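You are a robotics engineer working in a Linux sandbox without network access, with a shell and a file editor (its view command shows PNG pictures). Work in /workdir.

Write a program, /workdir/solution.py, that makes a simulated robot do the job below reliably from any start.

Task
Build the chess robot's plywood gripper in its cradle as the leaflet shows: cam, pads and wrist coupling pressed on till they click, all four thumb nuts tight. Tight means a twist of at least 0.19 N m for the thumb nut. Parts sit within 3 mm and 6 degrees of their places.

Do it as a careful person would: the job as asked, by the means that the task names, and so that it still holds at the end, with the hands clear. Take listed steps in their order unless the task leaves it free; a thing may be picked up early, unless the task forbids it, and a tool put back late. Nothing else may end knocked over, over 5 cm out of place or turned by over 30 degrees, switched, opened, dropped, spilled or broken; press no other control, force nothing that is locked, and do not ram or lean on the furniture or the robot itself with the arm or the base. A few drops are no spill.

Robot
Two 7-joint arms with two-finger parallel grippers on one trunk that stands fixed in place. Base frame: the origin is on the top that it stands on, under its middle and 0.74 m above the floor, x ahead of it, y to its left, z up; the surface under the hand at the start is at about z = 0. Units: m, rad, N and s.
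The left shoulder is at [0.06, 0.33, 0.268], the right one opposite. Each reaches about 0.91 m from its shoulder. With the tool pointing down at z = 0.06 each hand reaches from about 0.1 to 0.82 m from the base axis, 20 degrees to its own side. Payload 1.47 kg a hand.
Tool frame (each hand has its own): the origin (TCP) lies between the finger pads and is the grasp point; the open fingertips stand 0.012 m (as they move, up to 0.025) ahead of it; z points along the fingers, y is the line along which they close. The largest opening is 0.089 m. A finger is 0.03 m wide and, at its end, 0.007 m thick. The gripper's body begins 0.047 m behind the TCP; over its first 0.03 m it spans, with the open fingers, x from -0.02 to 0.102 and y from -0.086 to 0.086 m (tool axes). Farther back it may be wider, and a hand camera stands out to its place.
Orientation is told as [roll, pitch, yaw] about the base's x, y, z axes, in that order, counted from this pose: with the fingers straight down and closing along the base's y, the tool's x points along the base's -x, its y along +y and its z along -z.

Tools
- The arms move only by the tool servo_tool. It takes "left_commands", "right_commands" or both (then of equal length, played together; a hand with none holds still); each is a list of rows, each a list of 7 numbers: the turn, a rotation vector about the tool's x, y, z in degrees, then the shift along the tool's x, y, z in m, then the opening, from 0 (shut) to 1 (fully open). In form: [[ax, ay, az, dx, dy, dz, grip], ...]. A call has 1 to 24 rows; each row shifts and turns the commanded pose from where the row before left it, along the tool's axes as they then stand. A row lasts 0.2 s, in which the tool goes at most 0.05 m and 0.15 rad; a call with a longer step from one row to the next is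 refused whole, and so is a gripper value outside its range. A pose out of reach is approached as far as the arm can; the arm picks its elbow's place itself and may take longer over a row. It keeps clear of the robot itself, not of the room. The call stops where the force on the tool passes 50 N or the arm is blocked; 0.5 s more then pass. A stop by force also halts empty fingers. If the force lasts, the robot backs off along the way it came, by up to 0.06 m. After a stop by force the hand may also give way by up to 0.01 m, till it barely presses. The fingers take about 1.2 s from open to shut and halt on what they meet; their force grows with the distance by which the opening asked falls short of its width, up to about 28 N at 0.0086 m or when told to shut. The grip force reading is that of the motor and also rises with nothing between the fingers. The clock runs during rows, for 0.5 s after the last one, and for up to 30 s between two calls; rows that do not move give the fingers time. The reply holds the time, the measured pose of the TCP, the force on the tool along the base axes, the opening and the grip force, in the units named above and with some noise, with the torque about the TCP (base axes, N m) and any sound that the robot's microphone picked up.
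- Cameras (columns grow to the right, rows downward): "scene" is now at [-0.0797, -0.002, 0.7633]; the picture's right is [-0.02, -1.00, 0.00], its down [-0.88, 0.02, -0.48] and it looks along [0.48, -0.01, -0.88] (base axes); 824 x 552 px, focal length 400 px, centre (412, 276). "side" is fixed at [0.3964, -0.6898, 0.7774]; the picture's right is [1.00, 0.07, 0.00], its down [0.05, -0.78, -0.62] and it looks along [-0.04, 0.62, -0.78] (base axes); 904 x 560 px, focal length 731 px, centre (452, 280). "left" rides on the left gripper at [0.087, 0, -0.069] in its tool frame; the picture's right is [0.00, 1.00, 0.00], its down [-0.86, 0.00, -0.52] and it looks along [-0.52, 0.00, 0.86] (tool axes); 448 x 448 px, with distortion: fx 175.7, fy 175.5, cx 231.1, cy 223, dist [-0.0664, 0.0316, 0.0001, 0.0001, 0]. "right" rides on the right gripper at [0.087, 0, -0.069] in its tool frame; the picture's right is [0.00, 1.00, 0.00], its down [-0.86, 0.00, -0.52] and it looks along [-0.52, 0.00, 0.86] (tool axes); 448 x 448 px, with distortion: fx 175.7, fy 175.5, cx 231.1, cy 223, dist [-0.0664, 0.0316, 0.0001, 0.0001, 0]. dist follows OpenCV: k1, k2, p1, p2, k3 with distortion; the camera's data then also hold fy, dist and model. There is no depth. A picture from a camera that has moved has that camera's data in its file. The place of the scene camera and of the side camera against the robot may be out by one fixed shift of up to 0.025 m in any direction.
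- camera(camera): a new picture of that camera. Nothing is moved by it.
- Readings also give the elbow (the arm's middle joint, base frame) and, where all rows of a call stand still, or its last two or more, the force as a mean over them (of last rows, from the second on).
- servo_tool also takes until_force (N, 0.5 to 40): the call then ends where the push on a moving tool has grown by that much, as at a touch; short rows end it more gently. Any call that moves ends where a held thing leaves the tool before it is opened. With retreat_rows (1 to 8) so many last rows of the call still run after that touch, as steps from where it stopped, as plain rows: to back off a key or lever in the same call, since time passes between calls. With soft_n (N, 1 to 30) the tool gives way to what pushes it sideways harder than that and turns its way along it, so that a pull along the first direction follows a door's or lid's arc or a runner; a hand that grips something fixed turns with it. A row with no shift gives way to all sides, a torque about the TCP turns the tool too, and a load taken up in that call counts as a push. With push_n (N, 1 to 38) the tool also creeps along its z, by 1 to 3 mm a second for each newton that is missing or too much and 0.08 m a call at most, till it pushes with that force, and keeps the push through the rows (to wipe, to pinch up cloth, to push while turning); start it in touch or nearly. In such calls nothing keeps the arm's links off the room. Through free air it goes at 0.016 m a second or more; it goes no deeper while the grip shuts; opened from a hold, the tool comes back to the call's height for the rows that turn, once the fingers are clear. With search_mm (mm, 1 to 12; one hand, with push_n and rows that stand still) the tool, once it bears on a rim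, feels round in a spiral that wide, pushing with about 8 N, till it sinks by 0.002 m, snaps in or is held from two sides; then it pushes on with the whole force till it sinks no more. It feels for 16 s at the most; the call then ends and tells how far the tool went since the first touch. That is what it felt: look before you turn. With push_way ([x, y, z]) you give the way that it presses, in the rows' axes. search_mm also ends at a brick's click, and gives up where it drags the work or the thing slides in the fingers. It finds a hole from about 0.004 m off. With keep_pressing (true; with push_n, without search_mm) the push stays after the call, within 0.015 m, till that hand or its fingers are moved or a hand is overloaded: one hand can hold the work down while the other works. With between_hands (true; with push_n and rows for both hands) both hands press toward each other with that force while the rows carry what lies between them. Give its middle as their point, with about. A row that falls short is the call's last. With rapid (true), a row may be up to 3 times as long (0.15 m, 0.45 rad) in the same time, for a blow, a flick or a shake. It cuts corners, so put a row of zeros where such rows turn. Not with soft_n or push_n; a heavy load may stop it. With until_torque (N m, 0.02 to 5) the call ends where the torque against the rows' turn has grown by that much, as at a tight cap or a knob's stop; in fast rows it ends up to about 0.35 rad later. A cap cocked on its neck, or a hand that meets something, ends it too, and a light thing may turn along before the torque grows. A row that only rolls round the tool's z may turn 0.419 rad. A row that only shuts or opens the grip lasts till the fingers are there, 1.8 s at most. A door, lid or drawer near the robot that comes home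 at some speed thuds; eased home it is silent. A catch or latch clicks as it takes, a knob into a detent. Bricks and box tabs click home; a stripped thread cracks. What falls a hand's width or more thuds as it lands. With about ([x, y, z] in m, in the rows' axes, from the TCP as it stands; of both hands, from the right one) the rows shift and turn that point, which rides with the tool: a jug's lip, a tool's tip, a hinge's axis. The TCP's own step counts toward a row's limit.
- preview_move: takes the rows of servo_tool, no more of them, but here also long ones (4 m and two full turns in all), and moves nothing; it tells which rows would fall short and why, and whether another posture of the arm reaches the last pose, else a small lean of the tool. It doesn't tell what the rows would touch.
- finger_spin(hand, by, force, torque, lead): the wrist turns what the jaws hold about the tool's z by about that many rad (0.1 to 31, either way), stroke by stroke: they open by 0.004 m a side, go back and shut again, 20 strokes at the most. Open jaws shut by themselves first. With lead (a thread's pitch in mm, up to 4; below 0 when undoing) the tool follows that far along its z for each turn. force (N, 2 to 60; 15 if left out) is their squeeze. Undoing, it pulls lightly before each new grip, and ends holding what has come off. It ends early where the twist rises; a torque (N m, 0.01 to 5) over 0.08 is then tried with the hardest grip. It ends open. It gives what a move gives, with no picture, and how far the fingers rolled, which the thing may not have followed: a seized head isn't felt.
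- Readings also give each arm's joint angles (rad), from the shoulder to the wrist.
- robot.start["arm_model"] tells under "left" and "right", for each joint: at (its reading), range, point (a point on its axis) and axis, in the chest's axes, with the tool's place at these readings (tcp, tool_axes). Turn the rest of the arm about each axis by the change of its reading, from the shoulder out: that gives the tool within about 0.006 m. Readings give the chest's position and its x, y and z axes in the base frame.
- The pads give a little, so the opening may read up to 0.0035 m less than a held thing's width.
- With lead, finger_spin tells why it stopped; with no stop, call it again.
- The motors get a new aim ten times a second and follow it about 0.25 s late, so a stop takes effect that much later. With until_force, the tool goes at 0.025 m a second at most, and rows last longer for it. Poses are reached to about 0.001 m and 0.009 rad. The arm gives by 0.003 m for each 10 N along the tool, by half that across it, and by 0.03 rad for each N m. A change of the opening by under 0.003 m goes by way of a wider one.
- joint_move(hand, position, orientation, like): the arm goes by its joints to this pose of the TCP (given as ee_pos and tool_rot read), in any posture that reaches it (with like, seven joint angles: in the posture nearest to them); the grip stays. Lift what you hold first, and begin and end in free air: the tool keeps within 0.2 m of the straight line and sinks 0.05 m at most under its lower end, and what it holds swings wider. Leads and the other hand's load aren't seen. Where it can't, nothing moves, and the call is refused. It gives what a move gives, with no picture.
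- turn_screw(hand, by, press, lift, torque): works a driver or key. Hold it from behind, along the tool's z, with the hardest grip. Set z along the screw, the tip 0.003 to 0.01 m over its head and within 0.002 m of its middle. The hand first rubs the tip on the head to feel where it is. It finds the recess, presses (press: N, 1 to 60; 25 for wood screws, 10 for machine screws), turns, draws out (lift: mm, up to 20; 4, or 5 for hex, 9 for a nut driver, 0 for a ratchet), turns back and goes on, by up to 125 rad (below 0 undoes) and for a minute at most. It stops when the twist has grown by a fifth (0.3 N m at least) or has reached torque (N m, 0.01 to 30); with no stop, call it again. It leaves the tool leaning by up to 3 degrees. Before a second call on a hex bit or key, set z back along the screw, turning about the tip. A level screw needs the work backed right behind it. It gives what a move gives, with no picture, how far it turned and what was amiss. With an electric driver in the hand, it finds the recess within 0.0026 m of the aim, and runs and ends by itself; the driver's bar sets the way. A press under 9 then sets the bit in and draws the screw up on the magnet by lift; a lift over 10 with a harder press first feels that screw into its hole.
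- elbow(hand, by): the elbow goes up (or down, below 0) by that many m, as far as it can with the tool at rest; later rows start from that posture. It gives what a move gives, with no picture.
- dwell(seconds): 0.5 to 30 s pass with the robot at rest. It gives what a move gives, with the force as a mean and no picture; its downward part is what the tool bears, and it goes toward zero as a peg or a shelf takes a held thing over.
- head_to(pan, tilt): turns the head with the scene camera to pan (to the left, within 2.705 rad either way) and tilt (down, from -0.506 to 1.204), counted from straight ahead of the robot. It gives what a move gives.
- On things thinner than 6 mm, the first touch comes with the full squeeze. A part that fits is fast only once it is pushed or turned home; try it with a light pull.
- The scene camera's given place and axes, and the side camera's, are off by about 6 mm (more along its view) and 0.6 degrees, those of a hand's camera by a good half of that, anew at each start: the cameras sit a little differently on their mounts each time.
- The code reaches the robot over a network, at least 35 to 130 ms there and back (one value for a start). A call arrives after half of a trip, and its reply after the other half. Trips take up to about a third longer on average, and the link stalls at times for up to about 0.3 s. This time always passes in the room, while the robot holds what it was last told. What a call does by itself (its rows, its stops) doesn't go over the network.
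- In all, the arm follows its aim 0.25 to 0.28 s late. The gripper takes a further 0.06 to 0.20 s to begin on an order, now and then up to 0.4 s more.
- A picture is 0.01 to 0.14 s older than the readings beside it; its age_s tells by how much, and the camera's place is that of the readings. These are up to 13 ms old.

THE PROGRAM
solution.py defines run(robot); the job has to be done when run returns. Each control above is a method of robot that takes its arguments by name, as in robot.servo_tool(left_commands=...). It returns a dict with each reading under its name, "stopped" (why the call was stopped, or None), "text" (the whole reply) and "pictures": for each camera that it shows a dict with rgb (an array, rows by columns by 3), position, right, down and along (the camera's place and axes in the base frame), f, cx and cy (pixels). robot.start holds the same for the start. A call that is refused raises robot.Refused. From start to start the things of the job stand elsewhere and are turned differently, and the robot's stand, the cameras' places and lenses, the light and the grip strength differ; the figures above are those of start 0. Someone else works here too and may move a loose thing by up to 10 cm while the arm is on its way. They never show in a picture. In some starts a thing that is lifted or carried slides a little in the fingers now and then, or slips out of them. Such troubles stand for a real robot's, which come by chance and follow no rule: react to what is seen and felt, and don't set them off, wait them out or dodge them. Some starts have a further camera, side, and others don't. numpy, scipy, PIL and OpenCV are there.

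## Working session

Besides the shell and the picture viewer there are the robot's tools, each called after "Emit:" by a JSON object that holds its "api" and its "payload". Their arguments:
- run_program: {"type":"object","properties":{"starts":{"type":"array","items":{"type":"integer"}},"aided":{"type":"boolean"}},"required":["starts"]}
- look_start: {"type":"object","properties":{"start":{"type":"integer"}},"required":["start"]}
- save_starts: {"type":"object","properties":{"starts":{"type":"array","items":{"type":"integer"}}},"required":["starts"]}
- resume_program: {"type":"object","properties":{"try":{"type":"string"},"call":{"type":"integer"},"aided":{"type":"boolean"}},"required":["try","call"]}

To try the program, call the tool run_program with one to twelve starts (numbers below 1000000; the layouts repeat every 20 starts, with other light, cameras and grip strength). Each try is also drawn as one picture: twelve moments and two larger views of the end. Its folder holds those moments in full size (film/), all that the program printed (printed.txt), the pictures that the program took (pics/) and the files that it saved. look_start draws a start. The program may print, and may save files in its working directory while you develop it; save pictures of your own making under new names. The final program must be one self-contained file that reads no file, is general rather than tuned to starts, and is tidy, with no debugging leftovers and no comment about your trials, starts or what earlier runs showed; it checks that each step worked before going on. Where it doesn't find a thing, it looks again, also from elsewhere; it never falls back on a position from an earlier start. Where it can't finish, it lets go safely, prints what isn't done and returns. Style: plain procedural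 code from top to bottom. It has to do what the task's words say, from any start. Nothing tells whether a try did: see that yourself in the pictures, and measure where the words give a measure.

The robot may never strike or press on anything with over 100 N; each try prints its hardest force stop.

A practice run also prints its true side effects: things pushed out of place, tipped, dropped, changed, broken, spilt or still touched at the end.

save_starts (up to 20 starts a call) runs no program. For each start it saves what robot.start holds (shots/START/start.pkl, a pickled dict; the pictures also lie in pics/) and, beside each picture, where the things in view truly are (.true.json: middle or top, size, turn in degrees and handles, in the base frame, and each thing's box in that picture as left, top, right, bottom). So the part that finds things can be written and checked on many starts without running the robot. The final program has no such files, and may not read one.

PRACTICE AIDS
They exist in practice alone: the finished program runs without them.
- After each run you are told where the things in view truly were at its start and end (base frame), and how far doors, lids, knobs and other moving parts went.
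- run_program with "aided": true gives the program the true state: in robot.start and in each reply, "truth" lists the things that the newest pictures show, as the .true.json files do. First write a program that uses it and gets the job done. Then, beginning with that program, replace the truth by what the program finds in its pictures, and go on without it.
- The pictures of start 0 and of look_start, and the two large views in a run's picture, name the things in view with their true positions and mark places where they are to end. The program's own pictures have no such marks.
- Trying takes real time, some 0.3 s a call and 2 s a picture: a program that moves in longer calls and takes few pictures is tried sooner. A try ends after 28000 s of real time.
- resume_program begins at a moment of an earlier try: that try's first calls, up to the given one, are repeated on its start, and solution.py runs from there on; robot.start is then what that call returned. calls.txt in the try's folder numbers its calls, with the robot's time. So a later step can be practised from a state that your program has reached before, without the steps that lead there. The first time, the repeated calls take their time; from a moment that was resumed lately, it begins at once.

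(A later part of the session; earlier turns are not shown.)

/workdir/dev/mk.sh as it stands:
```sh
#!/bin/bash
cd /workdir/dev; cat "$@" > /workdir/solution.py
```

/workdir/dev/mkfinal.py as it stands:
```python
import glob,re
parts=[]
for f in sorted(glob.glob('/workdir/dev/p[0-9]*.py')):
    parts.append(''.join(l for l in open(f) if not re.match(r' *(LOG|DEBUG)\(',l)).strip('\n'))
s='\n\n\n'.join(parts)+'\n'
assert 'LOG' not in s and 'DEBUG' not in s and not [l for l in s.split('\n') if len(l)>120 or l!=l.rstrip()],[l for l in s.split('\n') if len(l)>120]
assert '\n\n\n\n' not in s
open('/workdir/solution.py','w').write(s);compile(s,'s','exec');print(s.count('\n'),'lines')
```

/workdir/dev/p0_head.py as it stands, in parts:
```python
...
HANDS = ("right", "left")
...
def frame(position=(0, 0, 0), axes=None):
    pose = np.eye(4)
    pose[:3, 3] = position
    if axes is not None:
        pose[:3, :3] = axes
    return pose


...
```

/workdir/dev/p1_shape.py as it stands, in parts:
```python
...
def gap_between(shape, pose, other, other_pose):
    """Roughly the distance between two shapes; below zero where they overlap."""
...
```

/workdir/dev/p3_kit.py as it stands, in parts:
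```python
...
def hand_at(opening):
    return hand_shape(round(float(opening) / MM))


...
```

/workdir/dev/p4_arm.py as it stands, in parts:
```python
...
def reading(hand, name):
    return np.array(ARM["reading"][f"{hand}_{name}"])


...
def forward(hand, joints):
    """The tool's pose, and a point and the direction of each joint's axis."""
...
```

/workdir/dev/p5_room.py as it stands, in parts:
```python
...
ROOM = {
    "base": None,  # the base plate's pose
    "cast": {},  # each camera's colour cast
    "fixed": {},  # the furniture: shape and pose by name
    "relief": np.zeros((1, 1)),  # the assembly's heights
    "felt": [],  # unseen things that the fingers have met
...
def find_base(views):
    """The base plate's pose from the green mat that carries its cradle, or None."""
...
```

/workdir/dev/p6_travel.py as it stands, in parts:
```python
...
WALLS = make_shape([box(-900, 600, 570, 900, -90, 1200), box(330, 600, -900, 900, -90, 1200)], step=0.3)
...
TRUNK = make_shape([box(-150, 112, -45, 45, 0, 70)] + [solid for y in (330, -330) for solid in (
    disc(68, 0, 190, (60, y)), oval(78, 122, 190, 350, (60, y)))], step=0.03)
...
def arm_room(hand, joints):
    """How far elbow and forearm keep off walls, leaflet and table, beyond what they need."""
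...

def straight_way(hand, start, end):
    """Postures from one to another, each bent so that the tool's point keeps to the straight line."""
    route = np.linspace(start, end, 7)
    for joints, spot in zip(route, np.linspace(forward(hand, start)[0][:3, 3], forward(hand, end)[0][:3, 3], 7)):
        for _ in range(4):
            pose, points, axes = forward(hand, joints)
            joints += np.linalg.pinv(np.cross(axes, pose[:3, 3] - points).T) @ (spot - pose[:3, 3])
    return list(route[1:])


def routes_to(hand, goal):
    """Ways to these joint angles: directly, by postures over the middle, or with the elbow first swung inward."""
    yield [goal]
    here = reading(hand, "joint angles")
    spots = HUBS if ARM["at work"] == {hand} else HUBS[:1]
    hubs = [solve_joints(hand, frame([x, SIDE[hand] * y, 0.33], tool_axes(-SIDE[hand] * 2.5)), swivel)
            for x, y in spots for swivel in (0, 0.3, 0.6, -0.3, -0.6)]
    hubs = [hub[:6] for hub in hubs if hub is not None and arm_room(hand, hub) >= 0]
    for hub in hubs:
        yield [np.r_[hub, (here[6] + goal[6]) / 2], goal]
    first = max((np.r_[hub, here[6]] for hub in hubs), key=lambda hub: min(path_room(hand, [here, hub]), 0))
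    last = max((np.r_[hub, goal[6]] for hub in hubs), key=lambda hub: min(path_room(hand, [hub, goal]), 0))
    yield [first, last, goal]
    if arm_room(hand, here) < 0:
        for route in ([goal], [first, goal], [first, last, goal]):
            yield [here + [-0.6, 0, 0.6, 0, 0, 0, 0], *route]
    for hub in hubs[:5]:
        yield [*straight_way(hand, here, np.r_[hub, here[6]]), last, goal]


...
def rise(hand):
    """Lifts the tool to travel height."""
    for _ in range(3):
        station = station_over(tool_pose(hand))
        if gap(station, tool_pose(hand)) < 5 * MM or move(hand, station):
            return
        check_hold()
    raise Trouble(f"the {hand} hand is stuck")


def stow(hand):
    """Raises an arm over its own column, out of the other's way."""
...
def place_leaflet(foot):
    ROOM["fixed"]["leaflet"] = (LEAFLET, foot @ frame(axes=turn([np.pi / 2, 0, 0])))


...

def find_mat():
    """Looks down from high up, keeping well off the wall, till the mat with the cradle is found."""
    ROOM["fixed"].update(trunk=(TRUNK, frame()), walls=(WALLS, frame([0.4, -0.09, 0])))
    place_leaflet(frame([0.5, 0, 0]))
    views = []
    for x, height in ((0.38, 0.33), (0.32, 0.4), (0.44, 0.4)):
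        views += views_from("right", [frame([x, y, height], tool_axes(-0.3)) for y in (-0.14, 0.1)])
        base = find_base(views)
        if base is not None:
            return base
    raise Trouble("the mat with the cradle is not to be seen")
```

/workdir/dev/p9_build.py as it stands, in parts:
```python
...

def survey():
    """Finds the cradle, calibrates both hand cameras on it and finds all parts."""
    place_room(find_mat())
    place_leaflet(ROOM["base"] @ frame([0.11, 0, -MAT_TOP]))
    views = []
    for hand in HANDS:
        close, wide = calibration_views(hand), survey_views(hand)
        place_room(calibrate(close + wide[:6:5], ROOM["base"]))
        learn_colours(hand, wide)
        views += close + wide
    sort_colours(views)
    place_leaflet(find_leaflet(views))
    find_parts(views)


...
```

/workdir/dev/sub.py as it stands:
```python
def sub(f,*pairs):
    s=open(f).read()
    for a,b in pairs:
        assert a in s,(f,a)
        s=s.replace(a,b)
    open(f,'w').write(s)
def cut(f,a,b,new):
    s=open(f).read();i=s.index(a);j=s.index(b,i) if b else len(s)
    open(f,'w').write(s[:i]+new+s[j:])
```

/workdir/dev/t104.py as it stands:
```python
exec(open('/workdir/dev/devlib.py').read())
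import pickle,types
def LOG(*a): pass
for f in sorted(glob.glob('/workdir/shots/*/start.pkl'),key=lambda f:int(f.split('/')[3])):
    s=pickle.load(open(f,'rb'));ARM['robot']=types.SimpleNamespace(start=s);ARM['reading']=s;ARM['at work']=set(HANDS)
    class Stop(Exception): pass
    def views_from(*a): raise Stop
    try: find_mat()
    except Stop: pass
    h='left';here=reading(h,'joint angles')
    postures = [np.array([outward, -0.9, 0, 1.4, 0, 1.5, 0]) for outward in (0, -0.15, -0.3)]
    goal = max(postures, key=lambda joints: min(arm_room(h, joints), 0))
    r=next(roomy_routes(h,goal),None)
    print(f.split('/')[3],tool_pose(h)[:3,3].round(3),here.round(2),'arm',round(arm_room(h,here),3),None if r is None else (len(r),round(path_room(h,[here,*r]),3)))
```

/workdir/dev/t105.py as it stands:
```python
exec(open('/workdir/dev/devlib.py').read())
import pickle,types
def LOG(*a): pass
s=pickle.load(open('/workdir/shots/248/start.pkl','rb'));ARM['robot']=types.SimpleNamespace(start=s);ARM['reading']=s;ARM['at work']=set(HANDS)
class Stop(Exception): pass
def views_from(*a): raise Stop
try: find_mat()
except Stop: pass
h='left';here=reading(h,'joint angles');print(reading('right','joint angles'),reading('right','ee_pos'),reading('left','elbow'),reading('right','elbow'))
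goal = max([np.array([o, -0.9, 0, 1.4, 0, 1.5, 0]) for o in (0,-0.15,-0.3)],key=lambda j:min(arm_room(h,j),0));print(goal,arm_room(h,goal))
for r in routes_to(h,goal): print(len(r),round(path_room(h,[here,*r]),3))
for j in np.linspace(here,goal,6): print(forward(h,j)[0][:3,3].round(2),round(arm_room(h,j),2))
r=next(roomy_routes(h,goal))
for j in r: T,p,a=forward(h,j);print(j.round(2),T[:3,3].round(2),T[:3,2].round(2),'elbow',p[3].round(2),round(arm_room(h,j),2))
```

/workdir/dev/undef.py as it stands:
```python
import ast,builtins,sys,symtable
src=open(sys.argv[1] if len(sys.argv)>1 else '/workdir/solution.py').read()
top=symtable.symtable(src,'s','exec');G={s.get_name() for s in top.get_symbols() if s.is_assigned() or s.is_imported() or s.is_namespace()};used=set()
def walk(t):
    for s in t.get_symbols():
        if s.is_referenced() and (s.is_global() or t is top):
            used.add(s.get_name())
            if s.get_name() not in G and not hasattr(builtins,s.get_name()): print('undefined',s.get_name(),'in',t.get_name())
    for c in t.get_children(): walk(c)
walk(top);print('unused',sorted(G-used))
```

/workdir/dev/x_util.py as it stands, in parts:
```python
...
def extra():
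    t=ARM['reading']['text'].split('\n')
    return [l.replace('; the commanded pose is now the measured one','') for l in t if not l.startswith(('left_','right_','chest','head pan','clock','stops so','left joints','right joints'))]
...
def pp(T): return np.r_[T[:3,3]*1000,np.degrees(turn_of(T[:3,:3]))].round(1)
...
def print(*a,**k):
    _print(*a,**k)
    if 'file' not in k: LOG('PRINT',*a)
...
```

```bash
cd /workdir/dev; cp old7/p6_travel.py p6_travel.py; cat > /tmp/ed.py <<'E'
from sub import *
sub('p6_travel.py',
('''directly, by postures over the middle, or with the elbow first swung inward."""''','''directly, by postures over the middle, or with elbow or arm first swung inward."""'''),
('''            yield [here + [-0.6, 0, 0.6, 0, 0, 0, 0], *route]
''','''            yield [here + [-0.6, 0, 0.6, 0, 0, 0, 0], *route]
    for swing in (0.2, 0.4, 0.6):
        yield [*(np.linspace(here, first, 4)[1:3] + [swing, 0, 0, 0, 0, 0, 0]), first, last, goal]
'''),
('''def find_mat():
    """Looks down from high up, keeping well off the wall, till the mat with the cradle is found."""
    ROOM["fixed"].update(trunk=(TRUNK, frame()), walls=(WALLS, frame([0.4, -0.09, 0])))
''','''def find_mat(caution):
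    """Looks down from high up, keeping so much farther off the wall, till the mat with the cradle is found."""
    ROOM["fixed"].update(trunk=(TRUNK, frame()), walls=(WALLS, frame([0.4, -caution, 0])))
'''),
('''        base = find_base(views)
''','''        base = find_base(views) if views else None
'''))
sub('p9_build.py',
('def survey():','def survey(caution):'),('find_mat())','find_mat(caution))'),
('''    for _ in range(3):
        try:
            survey()''','''    for caution in (0.09, 0.06, 0.04):
        try:
            survey(caution)'''))
E
PYTHONPATH=. python /tmp/ed.py; sed -i 's/find_mat()/find_mat(0.09)/' t104.py t105.py t106.py;  OMP_NUM_THREADS=1 python t105.py; OMP_NUM_THREADS=1 python t106.py
```

```text
[ 1.031 -0.401 -0.361  2.037 -0.14   1.485 -2.433] [ 0.3688 -0.131   0.3571] [0.1335 0.077  0.4082] [ 0.0411 -0.3978  0.5569]
[-0.3 -0.9  0.   1.4  0.   1.5  0. ] 0.017879799091053153
1 -0.135
2 -0.052
3 -0.052
5 -0.049
5 -0.049
5 -0.049
[0.47 0.31 0.26] 0.14
[0.47 0.37 0.21] 0.02
[0.49 0.39 0.25] -0.06
[0.5  0.43 0.4 ] -0.11
[0.41 0.46 0.61] -0.08
[0.21 0.38 0.8 ] 0.02
right 0 [ 0 48 12]
left NONE [0.48 0.23 0.26] [ 2.06  0.41 -1.98  2.09  0.4   1.24  3.05] 0.072 [(1, -0.114), (2, -0.072), (3, -0.072), (5, -0.068), (5, -0.068), (5, -0.065)]
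left NONE [0.35 0.41 0.33] [ 1.47  1.13 -2.39  2.22  0.7   1.84  2.07] 0.057 [(1, -0.175), (2, -0.113), (3, -0.114), (5, -0.06), (5, -0.051), (5, -0.051)]
left NONE [0.49 0.15 0.34] [-2.83  0.03 -3.05  1.77  0.    1.41 -2.74] -0.019 [(2, -0.22), (3, -0.22), (2, -0.175), (3, -0.205), (4, -0.205), (5, -0.218), (5, -0.247), (5, -0.249)]
left NONE [0.34 0.44 0.3 ] [ 2.87  0.62  3.05  2.38 -0.05  1.38  2.81] -0.023 [(2, -0.242), (3, -0.242), (2, -0.244), (3, -0.23), (4, -0.23), (5, -0.248), (5, -0.241), (5, -0.245)]
left NONE [0.4  0.25 0.33] [ 3.05  0.47 -2.9   2.16  0.11  1.43 -3.02] -0.023 [(2, -0.089), (3, -0.089), (2, -0.123), (3, -0.076), (4, -0.076), (5, -0.086), (5, -0.082), (5, -0.079)]
left NONE [0.45 0.17 0.35] [ 2.27  0.41 -2.13  1.86  0.34  1.51 -3.05] 0.059 [(1, -0.121), (2, -0.076), (3, -0.076), (5, -0.073), (5, -0.07), (5, -0.068)]
left NONE [0.35 0.23 0.25] [-2.91  0.6  -3.05  2.5   0.05  1.24 -2.85] -0.064 [(2, -0.246), (3, -0.246), (2, -0.175), (3, -0.245), (4, -0.245), (5, -0.246), (5, -0.233), (5, -0.239)]
left NONE [0.44 0.26 0.27] [ 2.41  0.43 -2.35  2.2   0.31  1.27  3.05] 0.046 [(1, -0.126), (2, -0.08), (3, -0.08), (5, -0.077), (5, -0.074), (5, -0.071)]
left NONE [0.36 0.23 0.29] [ 1.92  1.26 -2.3   2.26  0.83  1.87  2.56] 0.174 [(1, -0.115), (2, -0.054), (3, -0.054), (5, -0.053), (5, -0.053), (5, -0.053)]
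left NONE [0.43 0.26 0.28] [-3.05  0.34 -3.05  2.22  0.03  1.26 -2.98] -0.043 [(2, -0.24), (3, -0.24), (2, -0.175), (3, -0.229), (4, -0.229), (5, -0.232), (5, -0.242), (5, -0.248)]
left NONE [0.45 0.23 0.29] [ 1.65  1.17 -2.11  2.04  0.95  1.82  2.56] 0.181 [(1, -0.12), (2, -0.05), (3, -0.05), (5, -0.047), (5, -0.046), (5, -0.045)]
left NONE [0.43 0.2  0.3 ] [ 2.68  0.37 -2.47  2.13  0.24  1.32 -3.02] 0.02 [(1, -0.134), (2, -0.086), (3, -0.086), (5, -0.082), (5, -0.078), (5, -0.075)]
left NONE [0.4  0.23 0.32] [ 2.1   0.86 -2.25  2.13  0.63  1.63  2.81] 0.175 [(1, -0.112), (2, -0.06), (3, -0.06), (5, -0.058), (5, -0.056), (5, -0.054)]
left NONE [0.43 0.14 0.27] [ 2.63  0.35 -2.26  2.13  0.28  1.25 -2.9 ] 0.034 [(1, -0.132), (2, -0.081), (3, -0.081), (5, -0.078), (5, -0.075), (5, -0.071)]
left NONE [0.46 0.15 0.3 ] [ 1.97  0.67 -1.92  1.92  0.62  1.5   3.05] 0.148 [(1, -0.1), (2, -0.06), (3, -0.06), (5, -0.058), (5, -0.055), (5, -0.053)]
left NONE [0.39 0.4  0.35] [ 1.94  0.71 -2.47  2.14  0.42  1.59  2.49] 0.044 [(1, -0.165), (2, -0.069), (3, -0.069), (5, -0.069), (5, -0.066), (5, -0.064)]
left 16 [ 0 22 15  6  0  1]Traceback (most recent call last):
  File "/workdir/dev/t105.py", line 13, in <module>
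    r=next(roomy_routes(h,goal))
StopIteration
```

```bash
cd /workdir/dev; sed -i '/^for j in np.linspace/,$d' t105.py; cat >> t105.py <<'E'
r=[here,*list(routes_to(h,goal))[1]]
for a,b in zip(r,r[1:]):
  for j in np.linspace(a,b,9):
    T,p,x=forward(h,j);print(j.round(2),T[:3,3].round(3),T[:3,2].round(2),round(arm_room(h,j),3),[round(gap_between(hand_at(0.089),T,*ROOM['fixed'][n]),3) for n in ('walls','leaflet','trunk')])
E
OMP_NUM_THREADS=1 python t105.py | sed 's/np.float64//g'
```

```text
[ 1.031 -0.401 -0.361  2.037 -0.14   1.485 -2.433] [ 0.3688 -0.131   0.3571] [0.1335 0.077  0.4082] [ 0.0411 -0.3978  0.5569]
[-0.3 -0.9  0.   1.4  0.   1.5  0. ] 0.017879799091053153
1 -0.135
2 -0.052
3 -0.052
5 -0.049
5 -0.049
5 -0.049
[ 1.46  1.17 -2.05  2.07  0.98  1.76  2.38] [0.471 0.309 0.265] [ 0.  0. -1.] 0.139 [(0.081), (0.091), (0.224)]
[ 1.24  0.94 -1.72  2.09  0.9   1.73  2.23] [0.446 0.339 0.17 ] [-0.26 -0.22 -0.94] 0.055 [(0.022), (0.094), (0.188)]
[ 1.02  0.71 -1.39  2.1   0.82  1.7   2.08] [0.416 0.319 0.119] [-0.42 -0.42 -0.81] 0.015 [(-0.013), (0.093), (0.154)]
[ 0.8   0.48 -1.06  2.12  0.75  1.67  1.93] [0.398 0.276 0.118] [-0.49 -0.55 -0.67] 0.012 [(-0.006), (0.083), (0.123)]
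[ 0.58  0.25 -0.73  2.14  0.67  1.64  1.78] [0.392 0.233 0.157] [-0.51 -0.59 -0.62] -0.011 [(0.027), (0.064), (0.117)]
[ 0.36  0.02 -0.39  2.16  0.59  1.6   1.63] [0.386 0.203 0.218] [-0.48 -0.57 -0.67] -0.044 [(0.062), (0.072), (0.13)]
[ 0.14 -0.21 -0.06  2.17  0.51  1.57  1.49] [0.373 0.184 0.278] [-0.38 -0.47 -0.8 ] -0.049 [(0.106), (0.124), (0.133)]
[-0.08 -0.44  0.27  2.19  0.43  1.54  1.34] [0.354 0.17  0.319] [-0.2  -0.29 -0.94] -0.023 [(0.17), (0.138), (0.149)]
[-0.3  -0.66  0.6   2.21  0.36  1.51  1.19] [0.34 0.16 0.33] [-0.  0. -1.] 0.035 [(0.212), (0.151), (0.145)]
[-0.3  -0.66  0.6   2.21  0.36  1.51  1.19] [0.34 0.16 0.33] [-0.  0. -1.] 0.035 [(0.212), (0.151), (0.145)]
[-0.3  -0.69  0.52  2.11  0.31  1.51  1.04] [0.36  0.174 0.39 ] [ 0.14 -0.01 -0.99] 0.032 [(0.202), (0.146), (0.147)]
[-0.3  -0.72  0.45  2.01  0.27  1.51  0.89] [0.371 0.193 0.452] [ 0.29 -0.   -0.96] 0.028 [(0.19), (0.066), (0.142)]
[-0.3  -0.75  0.38  1.91  0.22  1.51  0.74] [0.371 0.217 0.516] [ 0.42  0.02 -0.91] 0.025 [(0.174), (0.136), (0.159)]
[-0.3  -0.78  0.3   1.8   0.18  1.51  0.59] [0.361 0.245 0.58 ] [ 0.55  0.04 -0.84] 0.023 [(0.154), (0.189), (0.187)]
[-0.3  -0.81  0.22  1.7   0.13  1.5   0.45] [0.339 0.276 0.641] [ 0.66  0.08 -0.75] 0.021 [(0.122), (0.225), (0.048)]
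[-0.3  -0.84  0.15  1.6   0.09  1.5   0.3 ] [0.306 0.309 0.699] [ 0.75  0.13 -0.65] 0.019 [(0.091), (0.242), (0.118)]
[-0.3  -0.87  0.07  1.5   0.04  1.5   0.15] [0.262 0.342 0.75 ] [ 0.82  0.2  -0.53] 0.018 [(0.06), (0.238), (0.164)]
[-0.3 -0.9  0.   1.4  0.   1.5  0. ] [0.208 0.376 0.795] [ 0.87  0.27 -0.42] 0.018 [(0.031), (0.214), (0.165)]
```

```bash
cd /workdir/dev; cat > /tmp/ed.py <<'E'
from sub import *
sub('p6_travel.py',
('''def routes_to(hand, goal):
    """Ways to these joint angles: directly, by postures over the middle, or with elbow or arm first swung inward."""
''','''def straight_way(hand, start, end):
    """Postures from one to another, each bent so that the tool's point keeps to the straight line."""
    route = np.linspace(start, end, 7)
    for joints, spot in zip(route, np.linspace(forward(hand, start)[0][:3, 3], forward(hand, end)[0][:3, 3], 7)):
        for _ in range(4):
            pose, points, axes = forward(hand, joints)
            joints += np.linalg.pinv(np.cross(axes, pose[:3, 3] - points).T) @ (spot - pose[:3, 3])
    return list(route[1:])


def routes_to(hand, goal):
    """Ways to these joint angles: directly, by postures over the middle, or with the elbow first swung inward."""
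'''),
('''    for swing in (0.2, 0.4, 0.6):
        yield [*(np.linspace(here, first, 4)[1:3] + [swing, 0, 0, 0, 0, 0, 0]), first, last, goal]
''','''    for hub in hubs[:5]:
        yield [*straight_way(hand, here, np.r_[hub, here[6]]), goal]
'''))
sub('p9_build.py',('(0.09, 0.06, 0.04)','(0.09, 0.05, 0.03)'))
E
PYTHONPATH=. python /tmp/ed.py; sed -i 's/find_mat(0.09)/find_mat(0.05)/; s/^r=.*/r=[here,*next(roomy_routes(h,goal))]/; s/linspace(a,b,9)/linspace(a,b,3)[1:]/' t105.py; OMP_NUM_THREADS=1 python t105.py | sed 's/np.float64//g'; sed -i 's/find_mat(0.09)/find_mat(0.03)/; s/<-0.12/<-0.06/' t106.py;  OMP_NUM_THREADS=1 python t106.py | cut -c1-150; cat > e16.py <<'E'
def calibration_views(hand):
    LOG('mat',pp(ROOM['base']),[reading(h,'joint angles') for h in HANDS]);raise SystemExit
_mj=move_joints
def move_joints(hand,tool,like):
    _mj(hand,tool,like);LOG('mj',hand,like.round(2),reading(hand,'joint angles').round(2),reading(hand,'elbow'),extra())
E
./guard.sh 10; ./mk.sh p[0-9]*.py x_util.py e16.py
```

```text
[ 1.031 -0.401 -0.361  2.037 -0.14   1.485 -2.433] [ 0.3688 -0.131   0.3571] [0.1335 0.077  0.4082] [ 0.0411 -0.3978  0.5569]
[-0.15 -0.9   0.    1.4   0.    1.5   0.  ] 0.02544245969959842
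1 -0.056
2 -0.052
2 -0.052
3 -0.052
7 -0.033
7 -0.024
[ 1.39  0.91 -1.94  2.    0.92  1.84  2.38] [0.461 0.298 0.259] [-0.14 -0.24 -0.96] 0.125 [(0.097), (0.108), (0.204)]
[ 1.32  0.65 -1.82  1.93  0.86  1.92  2.38] [0.449 0.284 0.276] [-0.24 -0.45 -0.86] 0.076 [(0.052), (0.123), (0.184)]
[ 1.13  0.43 -1.56  1.94  0.82  1.92  2.38] [0.439 0.276 0.262] [-0.33 -0.62 -0.71] 0.03 [(0.016), (0.116), (0.172)]
[ 0.94  0.2  -1.29  1.95  0.79  1.92  2.38] [0.427 0.259 0.287] [-0.37 -0.73 -0.57] 0.005 [(0.004), (0.116), (0.169)]
[ 0.75  0.09 -1.03  2.    0.74  1.86  2.38] [0.417 0.248 0.287] [-0.39 -0.74 -0.55] 0.002 [(0.014), (0.116), (0.162)]
[ 0.57 -0.02 -0.77  2.04  0.69  1.8   2.38] [0.405 0.234 0.297] [-0.39 -0.72 -0.57] -0.017 [(0.032), (0.11), (0.152)]
[ 0.41 -0.11 -0.54  2.08  0.63  1.73  2.38] [0.394 0.221 0.303] [-0.39 -0.67 -0.63] -0.024 [(0.058), (0.112), (0.138)]
[ 0.26 -0.19 -0.31  2.11  0.57  1.67  2.38] [0.384 0.21  0.308] [-0.37 -0.59 -0.72] -0.022 [(0.089), (0.115), (0.124)]
[ 0.12 -0.29 -0.08  2.14  0.51  1.62  2.38] [0.372 0.196 0.317] [-0.31 -0.49 -0.81] -0.013 [(0.128), (0.123), (0.113)]
[-0.02 -0.38  0.14  2.18  0.45  1.57  2.38] [0.362 0.185 0.319] [-0.24 -0.36 -0.9 ] 0.004 [(0.175), (0.132), (0.106)]
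[-0.16 -0.52  0.37  2.19  0.4   1.54  2.38] [0.349 0.171 0.331] [-0.12 -0.2  -0.97] 0.033 [(0.225), (0.149), (0.099)]
[-0.3  -0.66  0.6   2.21  0.36  1.51  2.38] [0.34 0.16 0.33] [-0.  0. -1.] 0.075 [(0.255), (0.152), (0.096)]
[-0.23 -0.78  0.3   1.8   0.18  1.51  1.19] [0.353 0.223 0.58 ] [ 0.55  0.   -0.84] 0.051 [(0.187), (0.204), (0.192)]
[-0.15 -0.9   0.    1.4   0.    1.5   0.  ] [0.214 0.353 0.795] [ 0.9   0.14 -0.42] 0.025 [(0.084), (0.274), (0.146)]
right 0 [ 0 48 12]
left NONE [0.35 0.41 0.33] [ 1.47  1.13 -2.39  2.22  0.7   1.84  2.07] 0.117 [(1, -0.061), (2, -0.035), (2, -0.053), (3, -0.035), (7, -0.034), (7, -0.
left NONE [0.49 0.15 0.34] [-2.83  0.03 -3.05  1.77  0.    1.41 -2.74] 0.041 [(1, -0.175), (2, -0.201), (2, -0.175), (3, -0.175), (7, -0.072), (7, -0.
left NONE [0.34 0.44 0.3 ] [ 2.87  0.62  3.05  2.38 -0.05  1.38  2.81] 0.037 [(1, -0.207), (2, -0.184), (2, -0.182), (3, -0.182), (7, -0.086), (7, -0.
left NONE [0.35 0.23 0.25] [-2.91  0.6  -3.05  2.5   0.05  1.24 -2.85] -0.004 [(2, -0.212), (2, -0.194), (3, -0.194), (2, -0.175), (3, -0.185), (4, -0
left NONE [0.43 0.26 0.28] [-3.05  0.34 -3.05  2.22  0.03  1.26 -2.98] 0.017 [(1, -0.175), (2, -0.207), (2, -0.18), (3, -0.18), (7, -0.072), (7, -0.03
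left 5 [ 0 31 17  4  0  0  0  3]
```

Emit:
{"api": "run_program", "payload": {"starts": [248], "aided": true}}

```text
start 248: the program ran to its end; ended at 20 s after 13 calls; force stops 0; side effects: none; picture: runs/042_start248/film.png
truly, at the start (base frame, m): servo motor middle [0.505, 0.397, 0.017], turned -57.0 degrees; pivot bush middle [0.359, 0.407, 0.019], turned 155.0 degrees; plywood finger middle [0.263, 0.207, 0.026], turned -61.0 degrees; collar middle [0.46, 0.119, 0.019], turned -18.0 degrees; pivot bush middle [0.422, 0.345, 0.033], turned 42.0 degrees; plywood finger middle [0.165, -0.1, 0.012], turned -5.0 degrees; collar middle [0.235, 0.327, 0.019], turned 134.0 degrees; spacer middle [0.233, -0.041, 0.039], turned -25.0 degrees; spacer middle [0.397, -0.359, 0.039], turned -150.0 degrees; spacer middle [0.26, -0.35, 0.039], turned 82.0 degrees; spacer middle [0.312, -0.106, 0.039], turned -103.0 degrees; cover plate middle [0.439, -0.199, 0.026], turned -90.0 degrees; oval cam middle [0.343, 0.09, 0.02], turned 153.0 degrees; grip pad middle [0.517, 0.264, 0.021], turned -137.0 degrees; grip pad middle [0.21, 0.097, 0.008], turned -70.0 degrees; thumb nut middle [0.315, -0.157, 0.021], turned 59.0 degrees
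truly, at the end (base frame, m): servo motor middle [0.505, 0.397, 0.017], turned -57.0 degrees; pivot bush middle [0.359, 0.407, 0.019], turned 155.0 degrees; plywood finger middle [0.263, 0.207, 0.026], turned -61.0 degrees; collar middle [0.46, 0.119, 0.019], turned -18.0 degrees; pivot bush middle [0.422, 0.345, 0.033], turned 42.0 degrees; plywood finger middle [0.165, -0.1, 0.012], turned -5.0 degrees; collar middle [0.235, 0.327, 0.019], turned 134.0 degrees; spacer middle [0.233, -0.041, 0.039], turned -25.0 degrees; spacer middle [0.397, -0.359, 0.039], turned -150.0 degrees; spacer middle [0.26, -0.35, 0.039], turned 82.0 degrees; spacer middle [0.312, -0.106, 0.039], turned -103.0 degrees; cover plate middle [0.439, -0.199, 0.026], turned -90.0 degrees; oval cam middle [0.343, 0.09, 0.02], turned 153.0 degrees; grip pad middle [0.517, 0.264, 0.021], turned -137.0 degrees; grip pad middle [0.21, 0.097, 0.008], turned -70.0 degrees; thumb nut middle [0.315, -0.157, 0.021], turned 59.0 degrees
Looking from elsewhere, as the left arm does not get out of the way.
Looking from elsewhere, as the left arm does not get out of the way.
Looking from elsewhere, as the left arm does not get out of the way.
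Looking from elsewhere, as the left arm does not get out of the way.
Looking from elsewhere, as the left arm does not get out of the way.
Looking from elsewhere, as the left arm does not get out of the way.
Looking from elsewhere, as the left arm does not get out of the way.
Looking from elsewhere, as the left arm does not get out of the way.
Looking from elsewhere, as the left arm does not get out of the way.
Looking from elsewhere, as the left arm does not get out of the way.
Looking from elsewhere, as the left arm does not get out of the way.
Looking from elsewhere, as the left arm does not get out of the way.
Looking from elsewhere, as the left arm does not get out of the way.
Looking from elsewhere, as the left arm does not get out of the way.
Looking from elsewhere, as the left arm does not get out of the way.
Looking from elsewhere, as the left arm does not get out of the way.
Looking from elsewhere, as the left arm does not get out of the way.
Looking from elsewhere, as the left arm does not get out of the way.
Looking from elsewhere, as the left arm does not get out of the way.
Looking from elsewhere, as the left arm does not get out of the way.
Looking from elsewhere, as the left arm does not get out of the way.
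Looking from elsewhere, as the left arm does not get out of the way.
Looking from elsewhere, as the left arm does not get out of the way.
Looking from elsewhere, as the left arm does not get out of the way.
Looking from elsewhere, as the left arm does not get out of the way.
Looking from elsewhere, as the left arm does not get out of the way.
Looking from elsewhere, as the left arm does not get out of the way.
Looking from elsewhere, as the left arm does not get out of the way.
Looking from elsewhere, as the left arm does not get out of the way.
Looking from elsewhere, as the left arm does not get out of the way.
Looking anew, as the mat with the cradle is not to be seen.
CRASH ws(hand)
                  ~~~~~~~~~~~~~~~~~^^^^^^
  File "solution.py", line 2284, in calibration_views
    LOG('mat',pp(ROOM['base']),[reading(h,'joint angles') for h in HANDS]);raise SystemExit
                                                                           ^^^^^^^^^^^^^^^^
SystemExit
```

```bash
cd /workdir; grep -v "Looking from else" runs/041_start248/log.txt | cut -c1-250; cd dev; python mkfinal.py; python undef.py; diff final_039.py ../solution.py
```

```text
2169 lines
unused ['run']
881a882,891
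> def straight_way(hand, start, end):
>     """Postures from one to another, each bent so that the tool's point keeps to the straight line."""
>     route = np.linspace(start, end, 7)
>     for joints, spot in zip(route, np.linspace(forward(hand, start)[0][:3, 3], forward(hand, end)[0][:3, 3], 7)):
>         for _ in range(4):
>             pose, points, axes = forward(hand, joints)
>             joints += np.linalg.pinv(np.cross(axes, pose[:3, 3] - points).T) @ (spot - pose[:3, 3])
>     return list(route[1:])
> 
> 
897a908,909
>     for hub in hubs[:5]:
>         yield [*straight_way(hand, here, np.r_[hub, here[6]]), goal]
1024,1026c1036,1038
< def find_mat():
<     """Looks down from high up, keeping well off the wall, till the mat with the cradle is found."""
<     ROOM["fixed"].update(trunk=(TRUNK, frame()), walls=(WALLS, frame([0.4, -0.09, 0])))
---
> def find_mat(caution):
>     """Looks down from high up, keeping so much farther off the wall, till the mat with the cradle is found."""
>     ROOM["fixed"].update(trunk=(TRUNK, frame()), walls=(WALLS, frame([0.4, -caution, 0])))
1031c1043
<         base = find_base(views)
---
>         base = find_base(views) if views else None
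1740c1752
< def survey():
---
> def survey(caution):
1742c1754
<     place_room(find_mat())
---
>     place_room(find_mat(caution))
1756c1768
<     for _ in range(3):
---
>     for caution in (0.09, 0.05, 0.03):
1758c1770
<             survey()
---
>             survey(caution)
1825,1827c1837,1842
< def dab_on(seat):
<     """Feels for the bush with light dabs ever farther out, as a finger tips in the jaws when pressed on the rim."""
<     hand, level = ARM["held"]["hand"], NECK + MM
---
> def dab_on(seat, level, offsets):
>     """Feels for a pin that ends at about this level with light dabs ever farther out; True once the part is on it.
> 
>     Circling under pressure would tip a finger in the jaws, or drag it about by the pin for its pad.
>     """
>     hand, depth = ARM["held"]["hand"], level - 4.5 * MM
1829c1844
<     for offset in DABS:
---
>     for offset in offsets:
1833c1848
<             if sink(seat, NECK - 3.5 * MM, 0.4 * MM, 2):
---
>             if sink(seat, depth, 0.4 * MM, 2) or ARM["clicked"]:
1835a1851
>     lift(7 * MM)
1871c1887
<             if sink(goal, NECK + 3 * MM, 2 * MM) and dab_on(goal):
---
>             if sink(goal, NECK + 3 * MM, 2 * MM) and dab_on(goal, NECK + MM, DABS):
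1873c1889
<         elif sink(goal, rim - 2.5 * MM, 0.7 * MM):
---
>         elif sink(goal, rim - 4.5 * MM, 0.7 * MM):
1876c1892,1895
<             push(hand, 9, search_mm=width)
---
>             if kind != "pad":
>                 push(hand, 9, search_mm=width)
>             elif dab_on(goal, height_over(goal), DABS[:8]):
>                 sink(goal, -2 * MM, 1.5 * MM, 4)
1978a1998,1999
>     if STEPS[min(steps_left(), default=0)][0] == "cover":  # the last chance to see the parts under it
>         built("plate")["moved"] = True
1993c2014
<         thing["pose"] = thing["seat"]
---
>         thing.update(pose=thing["seat"], unseen=not on_seat)
2005c2026
<         thing["moved"] = False
---
>         thing.update(moved=False, unseen=score < 0.4 and thing.get("unseen"))
2143a2165
>         DOUBTS.extend(f"a {thing['kind']} does not show in its place" for thing in THINGS if thing.get("unseen"))grep: runs/041_start248/log.txt: No such file or directory
```

```bash
cd /workdir; ls runs | tail -8; grep -v "Looking from else" runs/042_start248/log.txt | cut -c1-250
sed -n '/^def calibrate/,/^def /p' dev/p5_room.py dev/p2_fit.py | head -50
```

```text
039_start228
039_start230
040_start247
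040_start248
040_start253
040_start254
040_start255
042_start248
   0.0    3 PRINT Looking anew, as the mat with the cradle is not to be seen.
   4.3    3 mj left [ 1.32  0.65 -1.82  1.93  0.86  1.92  2.38] [ 1.33  0.65 -1.82  1.93  0.85  1.92  2.38] [0.1467 0.1797 0.508 ] []
   5.7    3 mj left [ 0.94  0.2  -1.29  1.95  0.79  1.92  2.38] [ 0.95  0.19 -1.29  1.96  0.78  1.91  2.38] [0.1446 0.3019 0.551 ] []
   7.1    3 mj left [ 0.57 -0.02 -0.77  2.04  0.69  1.8   2.38] [ 0.73 -0.04 -0.93  2.05  0.68  1.79  2.38] [0.1074 0.3478 0.5642] []
   8.6    3 mj left [ 0.26 -0.19 -0.31  2.11  0.57  1.67  2.38] [ 0.24 -0.2  -0.29  2.12  0.56  1.67  2.38] [0.0554 0.3458 0.5669] []
   9.9    3 mj left [-0.02 -0.38  0.14  2.18  0.45  1.57  2.38] [-0.02 -0.39  0.14  2.18  0.46  1.57  2.37] [-0.0018  0.3243  0.5596] []
  11.3    3 mj left [-0.3  -0.66  0.6   2.21  0.36  1.51  2.38] [-0.3  -0.66  0.6   2.21  0.35  1.51  2.38] [-0.0713  0.2577  0.5269] []
  13.0    3 mj left [-0.25 -0.74  0.4   1.94  0.24  1.51  1.59] [-0.25 -0.74  0.4   1.94  0.24  1.51  1.58] [-0.0925  0.2707  0.5163] []
  14.7    3 mj left [-0.2  -0.82  0.2   1.67  0.12  1.5   0.79] [-0.19 -0.82  0.2   1.67  0.11  1.51  0.79] [-0.1136  0.2866  0.5061] []
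  16.4    3 mj left [-0.15 -0.9   0.    1.4   0.    1.5   0.  ] [-0.14 -0.9  -0.    1.39 -0.    1.51 -0.  ] [-0.1286  0.3036  0.4897] []
  17.7    3 mj right [ 0.54 -0.36  0.    2.11 -0.    1.39 -2.31] [ 0.54 -0.36 -0.    2.11 -0.    1.4  -2.3 ] [ 0.011  -0.356   0.5607] []
  19.8    3 mj right [ 0.93  0.2   0.    1.5  -0.    1.44 -1.91] [ 0.89  0.2   0.05  1.5  -0.01  1.44 -1.9 ] [ 0.1304 -0.2404  0.547 ] []
  19.8    4 mat [418.9 -24.2  14.   -0.   -0.    0.2] [array([ 0.888,  0.202,  0.052,  1.499, -0.012,  1.44 , -1.901]), array([-0.145, -0.895,  0.   ,  1.395, -0.003,  1.504,  0.   ])]
  19.8    4 Traceback (most recent call last):
  File "solution.py", line 2249, in run
    try: _run(robot)
         ~~~~^^^^^^^
  File "solution.py", line 2186, in run
    get_bearings()
    ~~~~~~~~~~~~^^
  File "solution.py", line 2255, in get_bearings
    _get_bearings();LOG('base',pp(ROOM['base']),'truth',truths('plate'),{k:missing(k) for k in SHAPES if missing(k)})
    ~~~~~~~~~~~~~^^
  File "solution.py", line 1779, in get_bearings
    survey(caution)
    ~~~~~~^^^^^^^^^
  File "solution.py", line 1767, in survey
    close, wide = calibration_views(hand), survey_views(hand)
                  ~~~~~~~~~~~~~~~~~^^^^^^
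  File "solution.py", line 2284, in calibration_views
    LOG('mat',pp(ROOM['base']),[reading(h,'joint angles') for h in HANDS]);raise SystemExit
                                                                           ^^^^^^^^^^^^^^^^
SystemExit

  19.8    4 END 113
def calibrate(views, rough):
    """Finds one camera's place on its mount, and the base plate's pose, from views all round the plate."""
    mount, fits = MOUNT[views[0]["hand"]], []
    spread = [8 * MM, 8 * MM, 1e-5, 1e-5, 1e-5, 0.02]
    for x, y, along in sorted(itertools.product((0, 8, -8, 16, -16), repeat=3), key=np.linalg.norm):
        mount[:] = [0, 0, along * MM, 0, 0, 0]
        base = fit(BASE, shifted(rough, [x * MM, y * MM, 0]), views, spread, (9, 8, 6, 5, 4, 3), calibrate=True)
        base = fit(BASE, base, views, spread, (3, 2, 1.5, 1.5), calibrate=True)
        fits.append((min(agreement(BASE, base, [view], least=200) for view in views[:4]), base, mount.copy()))
        worst_view, base, best_mount = max(fits, key=lambda entry: entry[0])
        if len(fits) >= 3 and worst_view > 0.55 - 0.0015 * len(fits):
            mount[:] = best_mount
            return base
    raise Trouble("the base plate is not to be made out")


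def learn_colours(hand, views):
```

```bash
cd /workdir/dev; cat > /tmp/ed.py <<'E'
from sub import *
sub('p6_travel.py',('''    place_leaflet(frame([0.5, 0, 0]))
''','''    place_leaflet(frame([0.5, 0, 0]))
    stow("left")
'''))
E
PYTHONPATH=. python /tmp/ed.py; python mkfinal.py; python undef.py; cp ../solution.py final_043.py; grep -n "LOG\|DEBUG\|open(\|truth" ../solution.py; awk 'length>120' ../solution.py; cd ..; python -c "import solution"; rm -rf __pycache__
```

```text
2170 lines
unused ['run']
```

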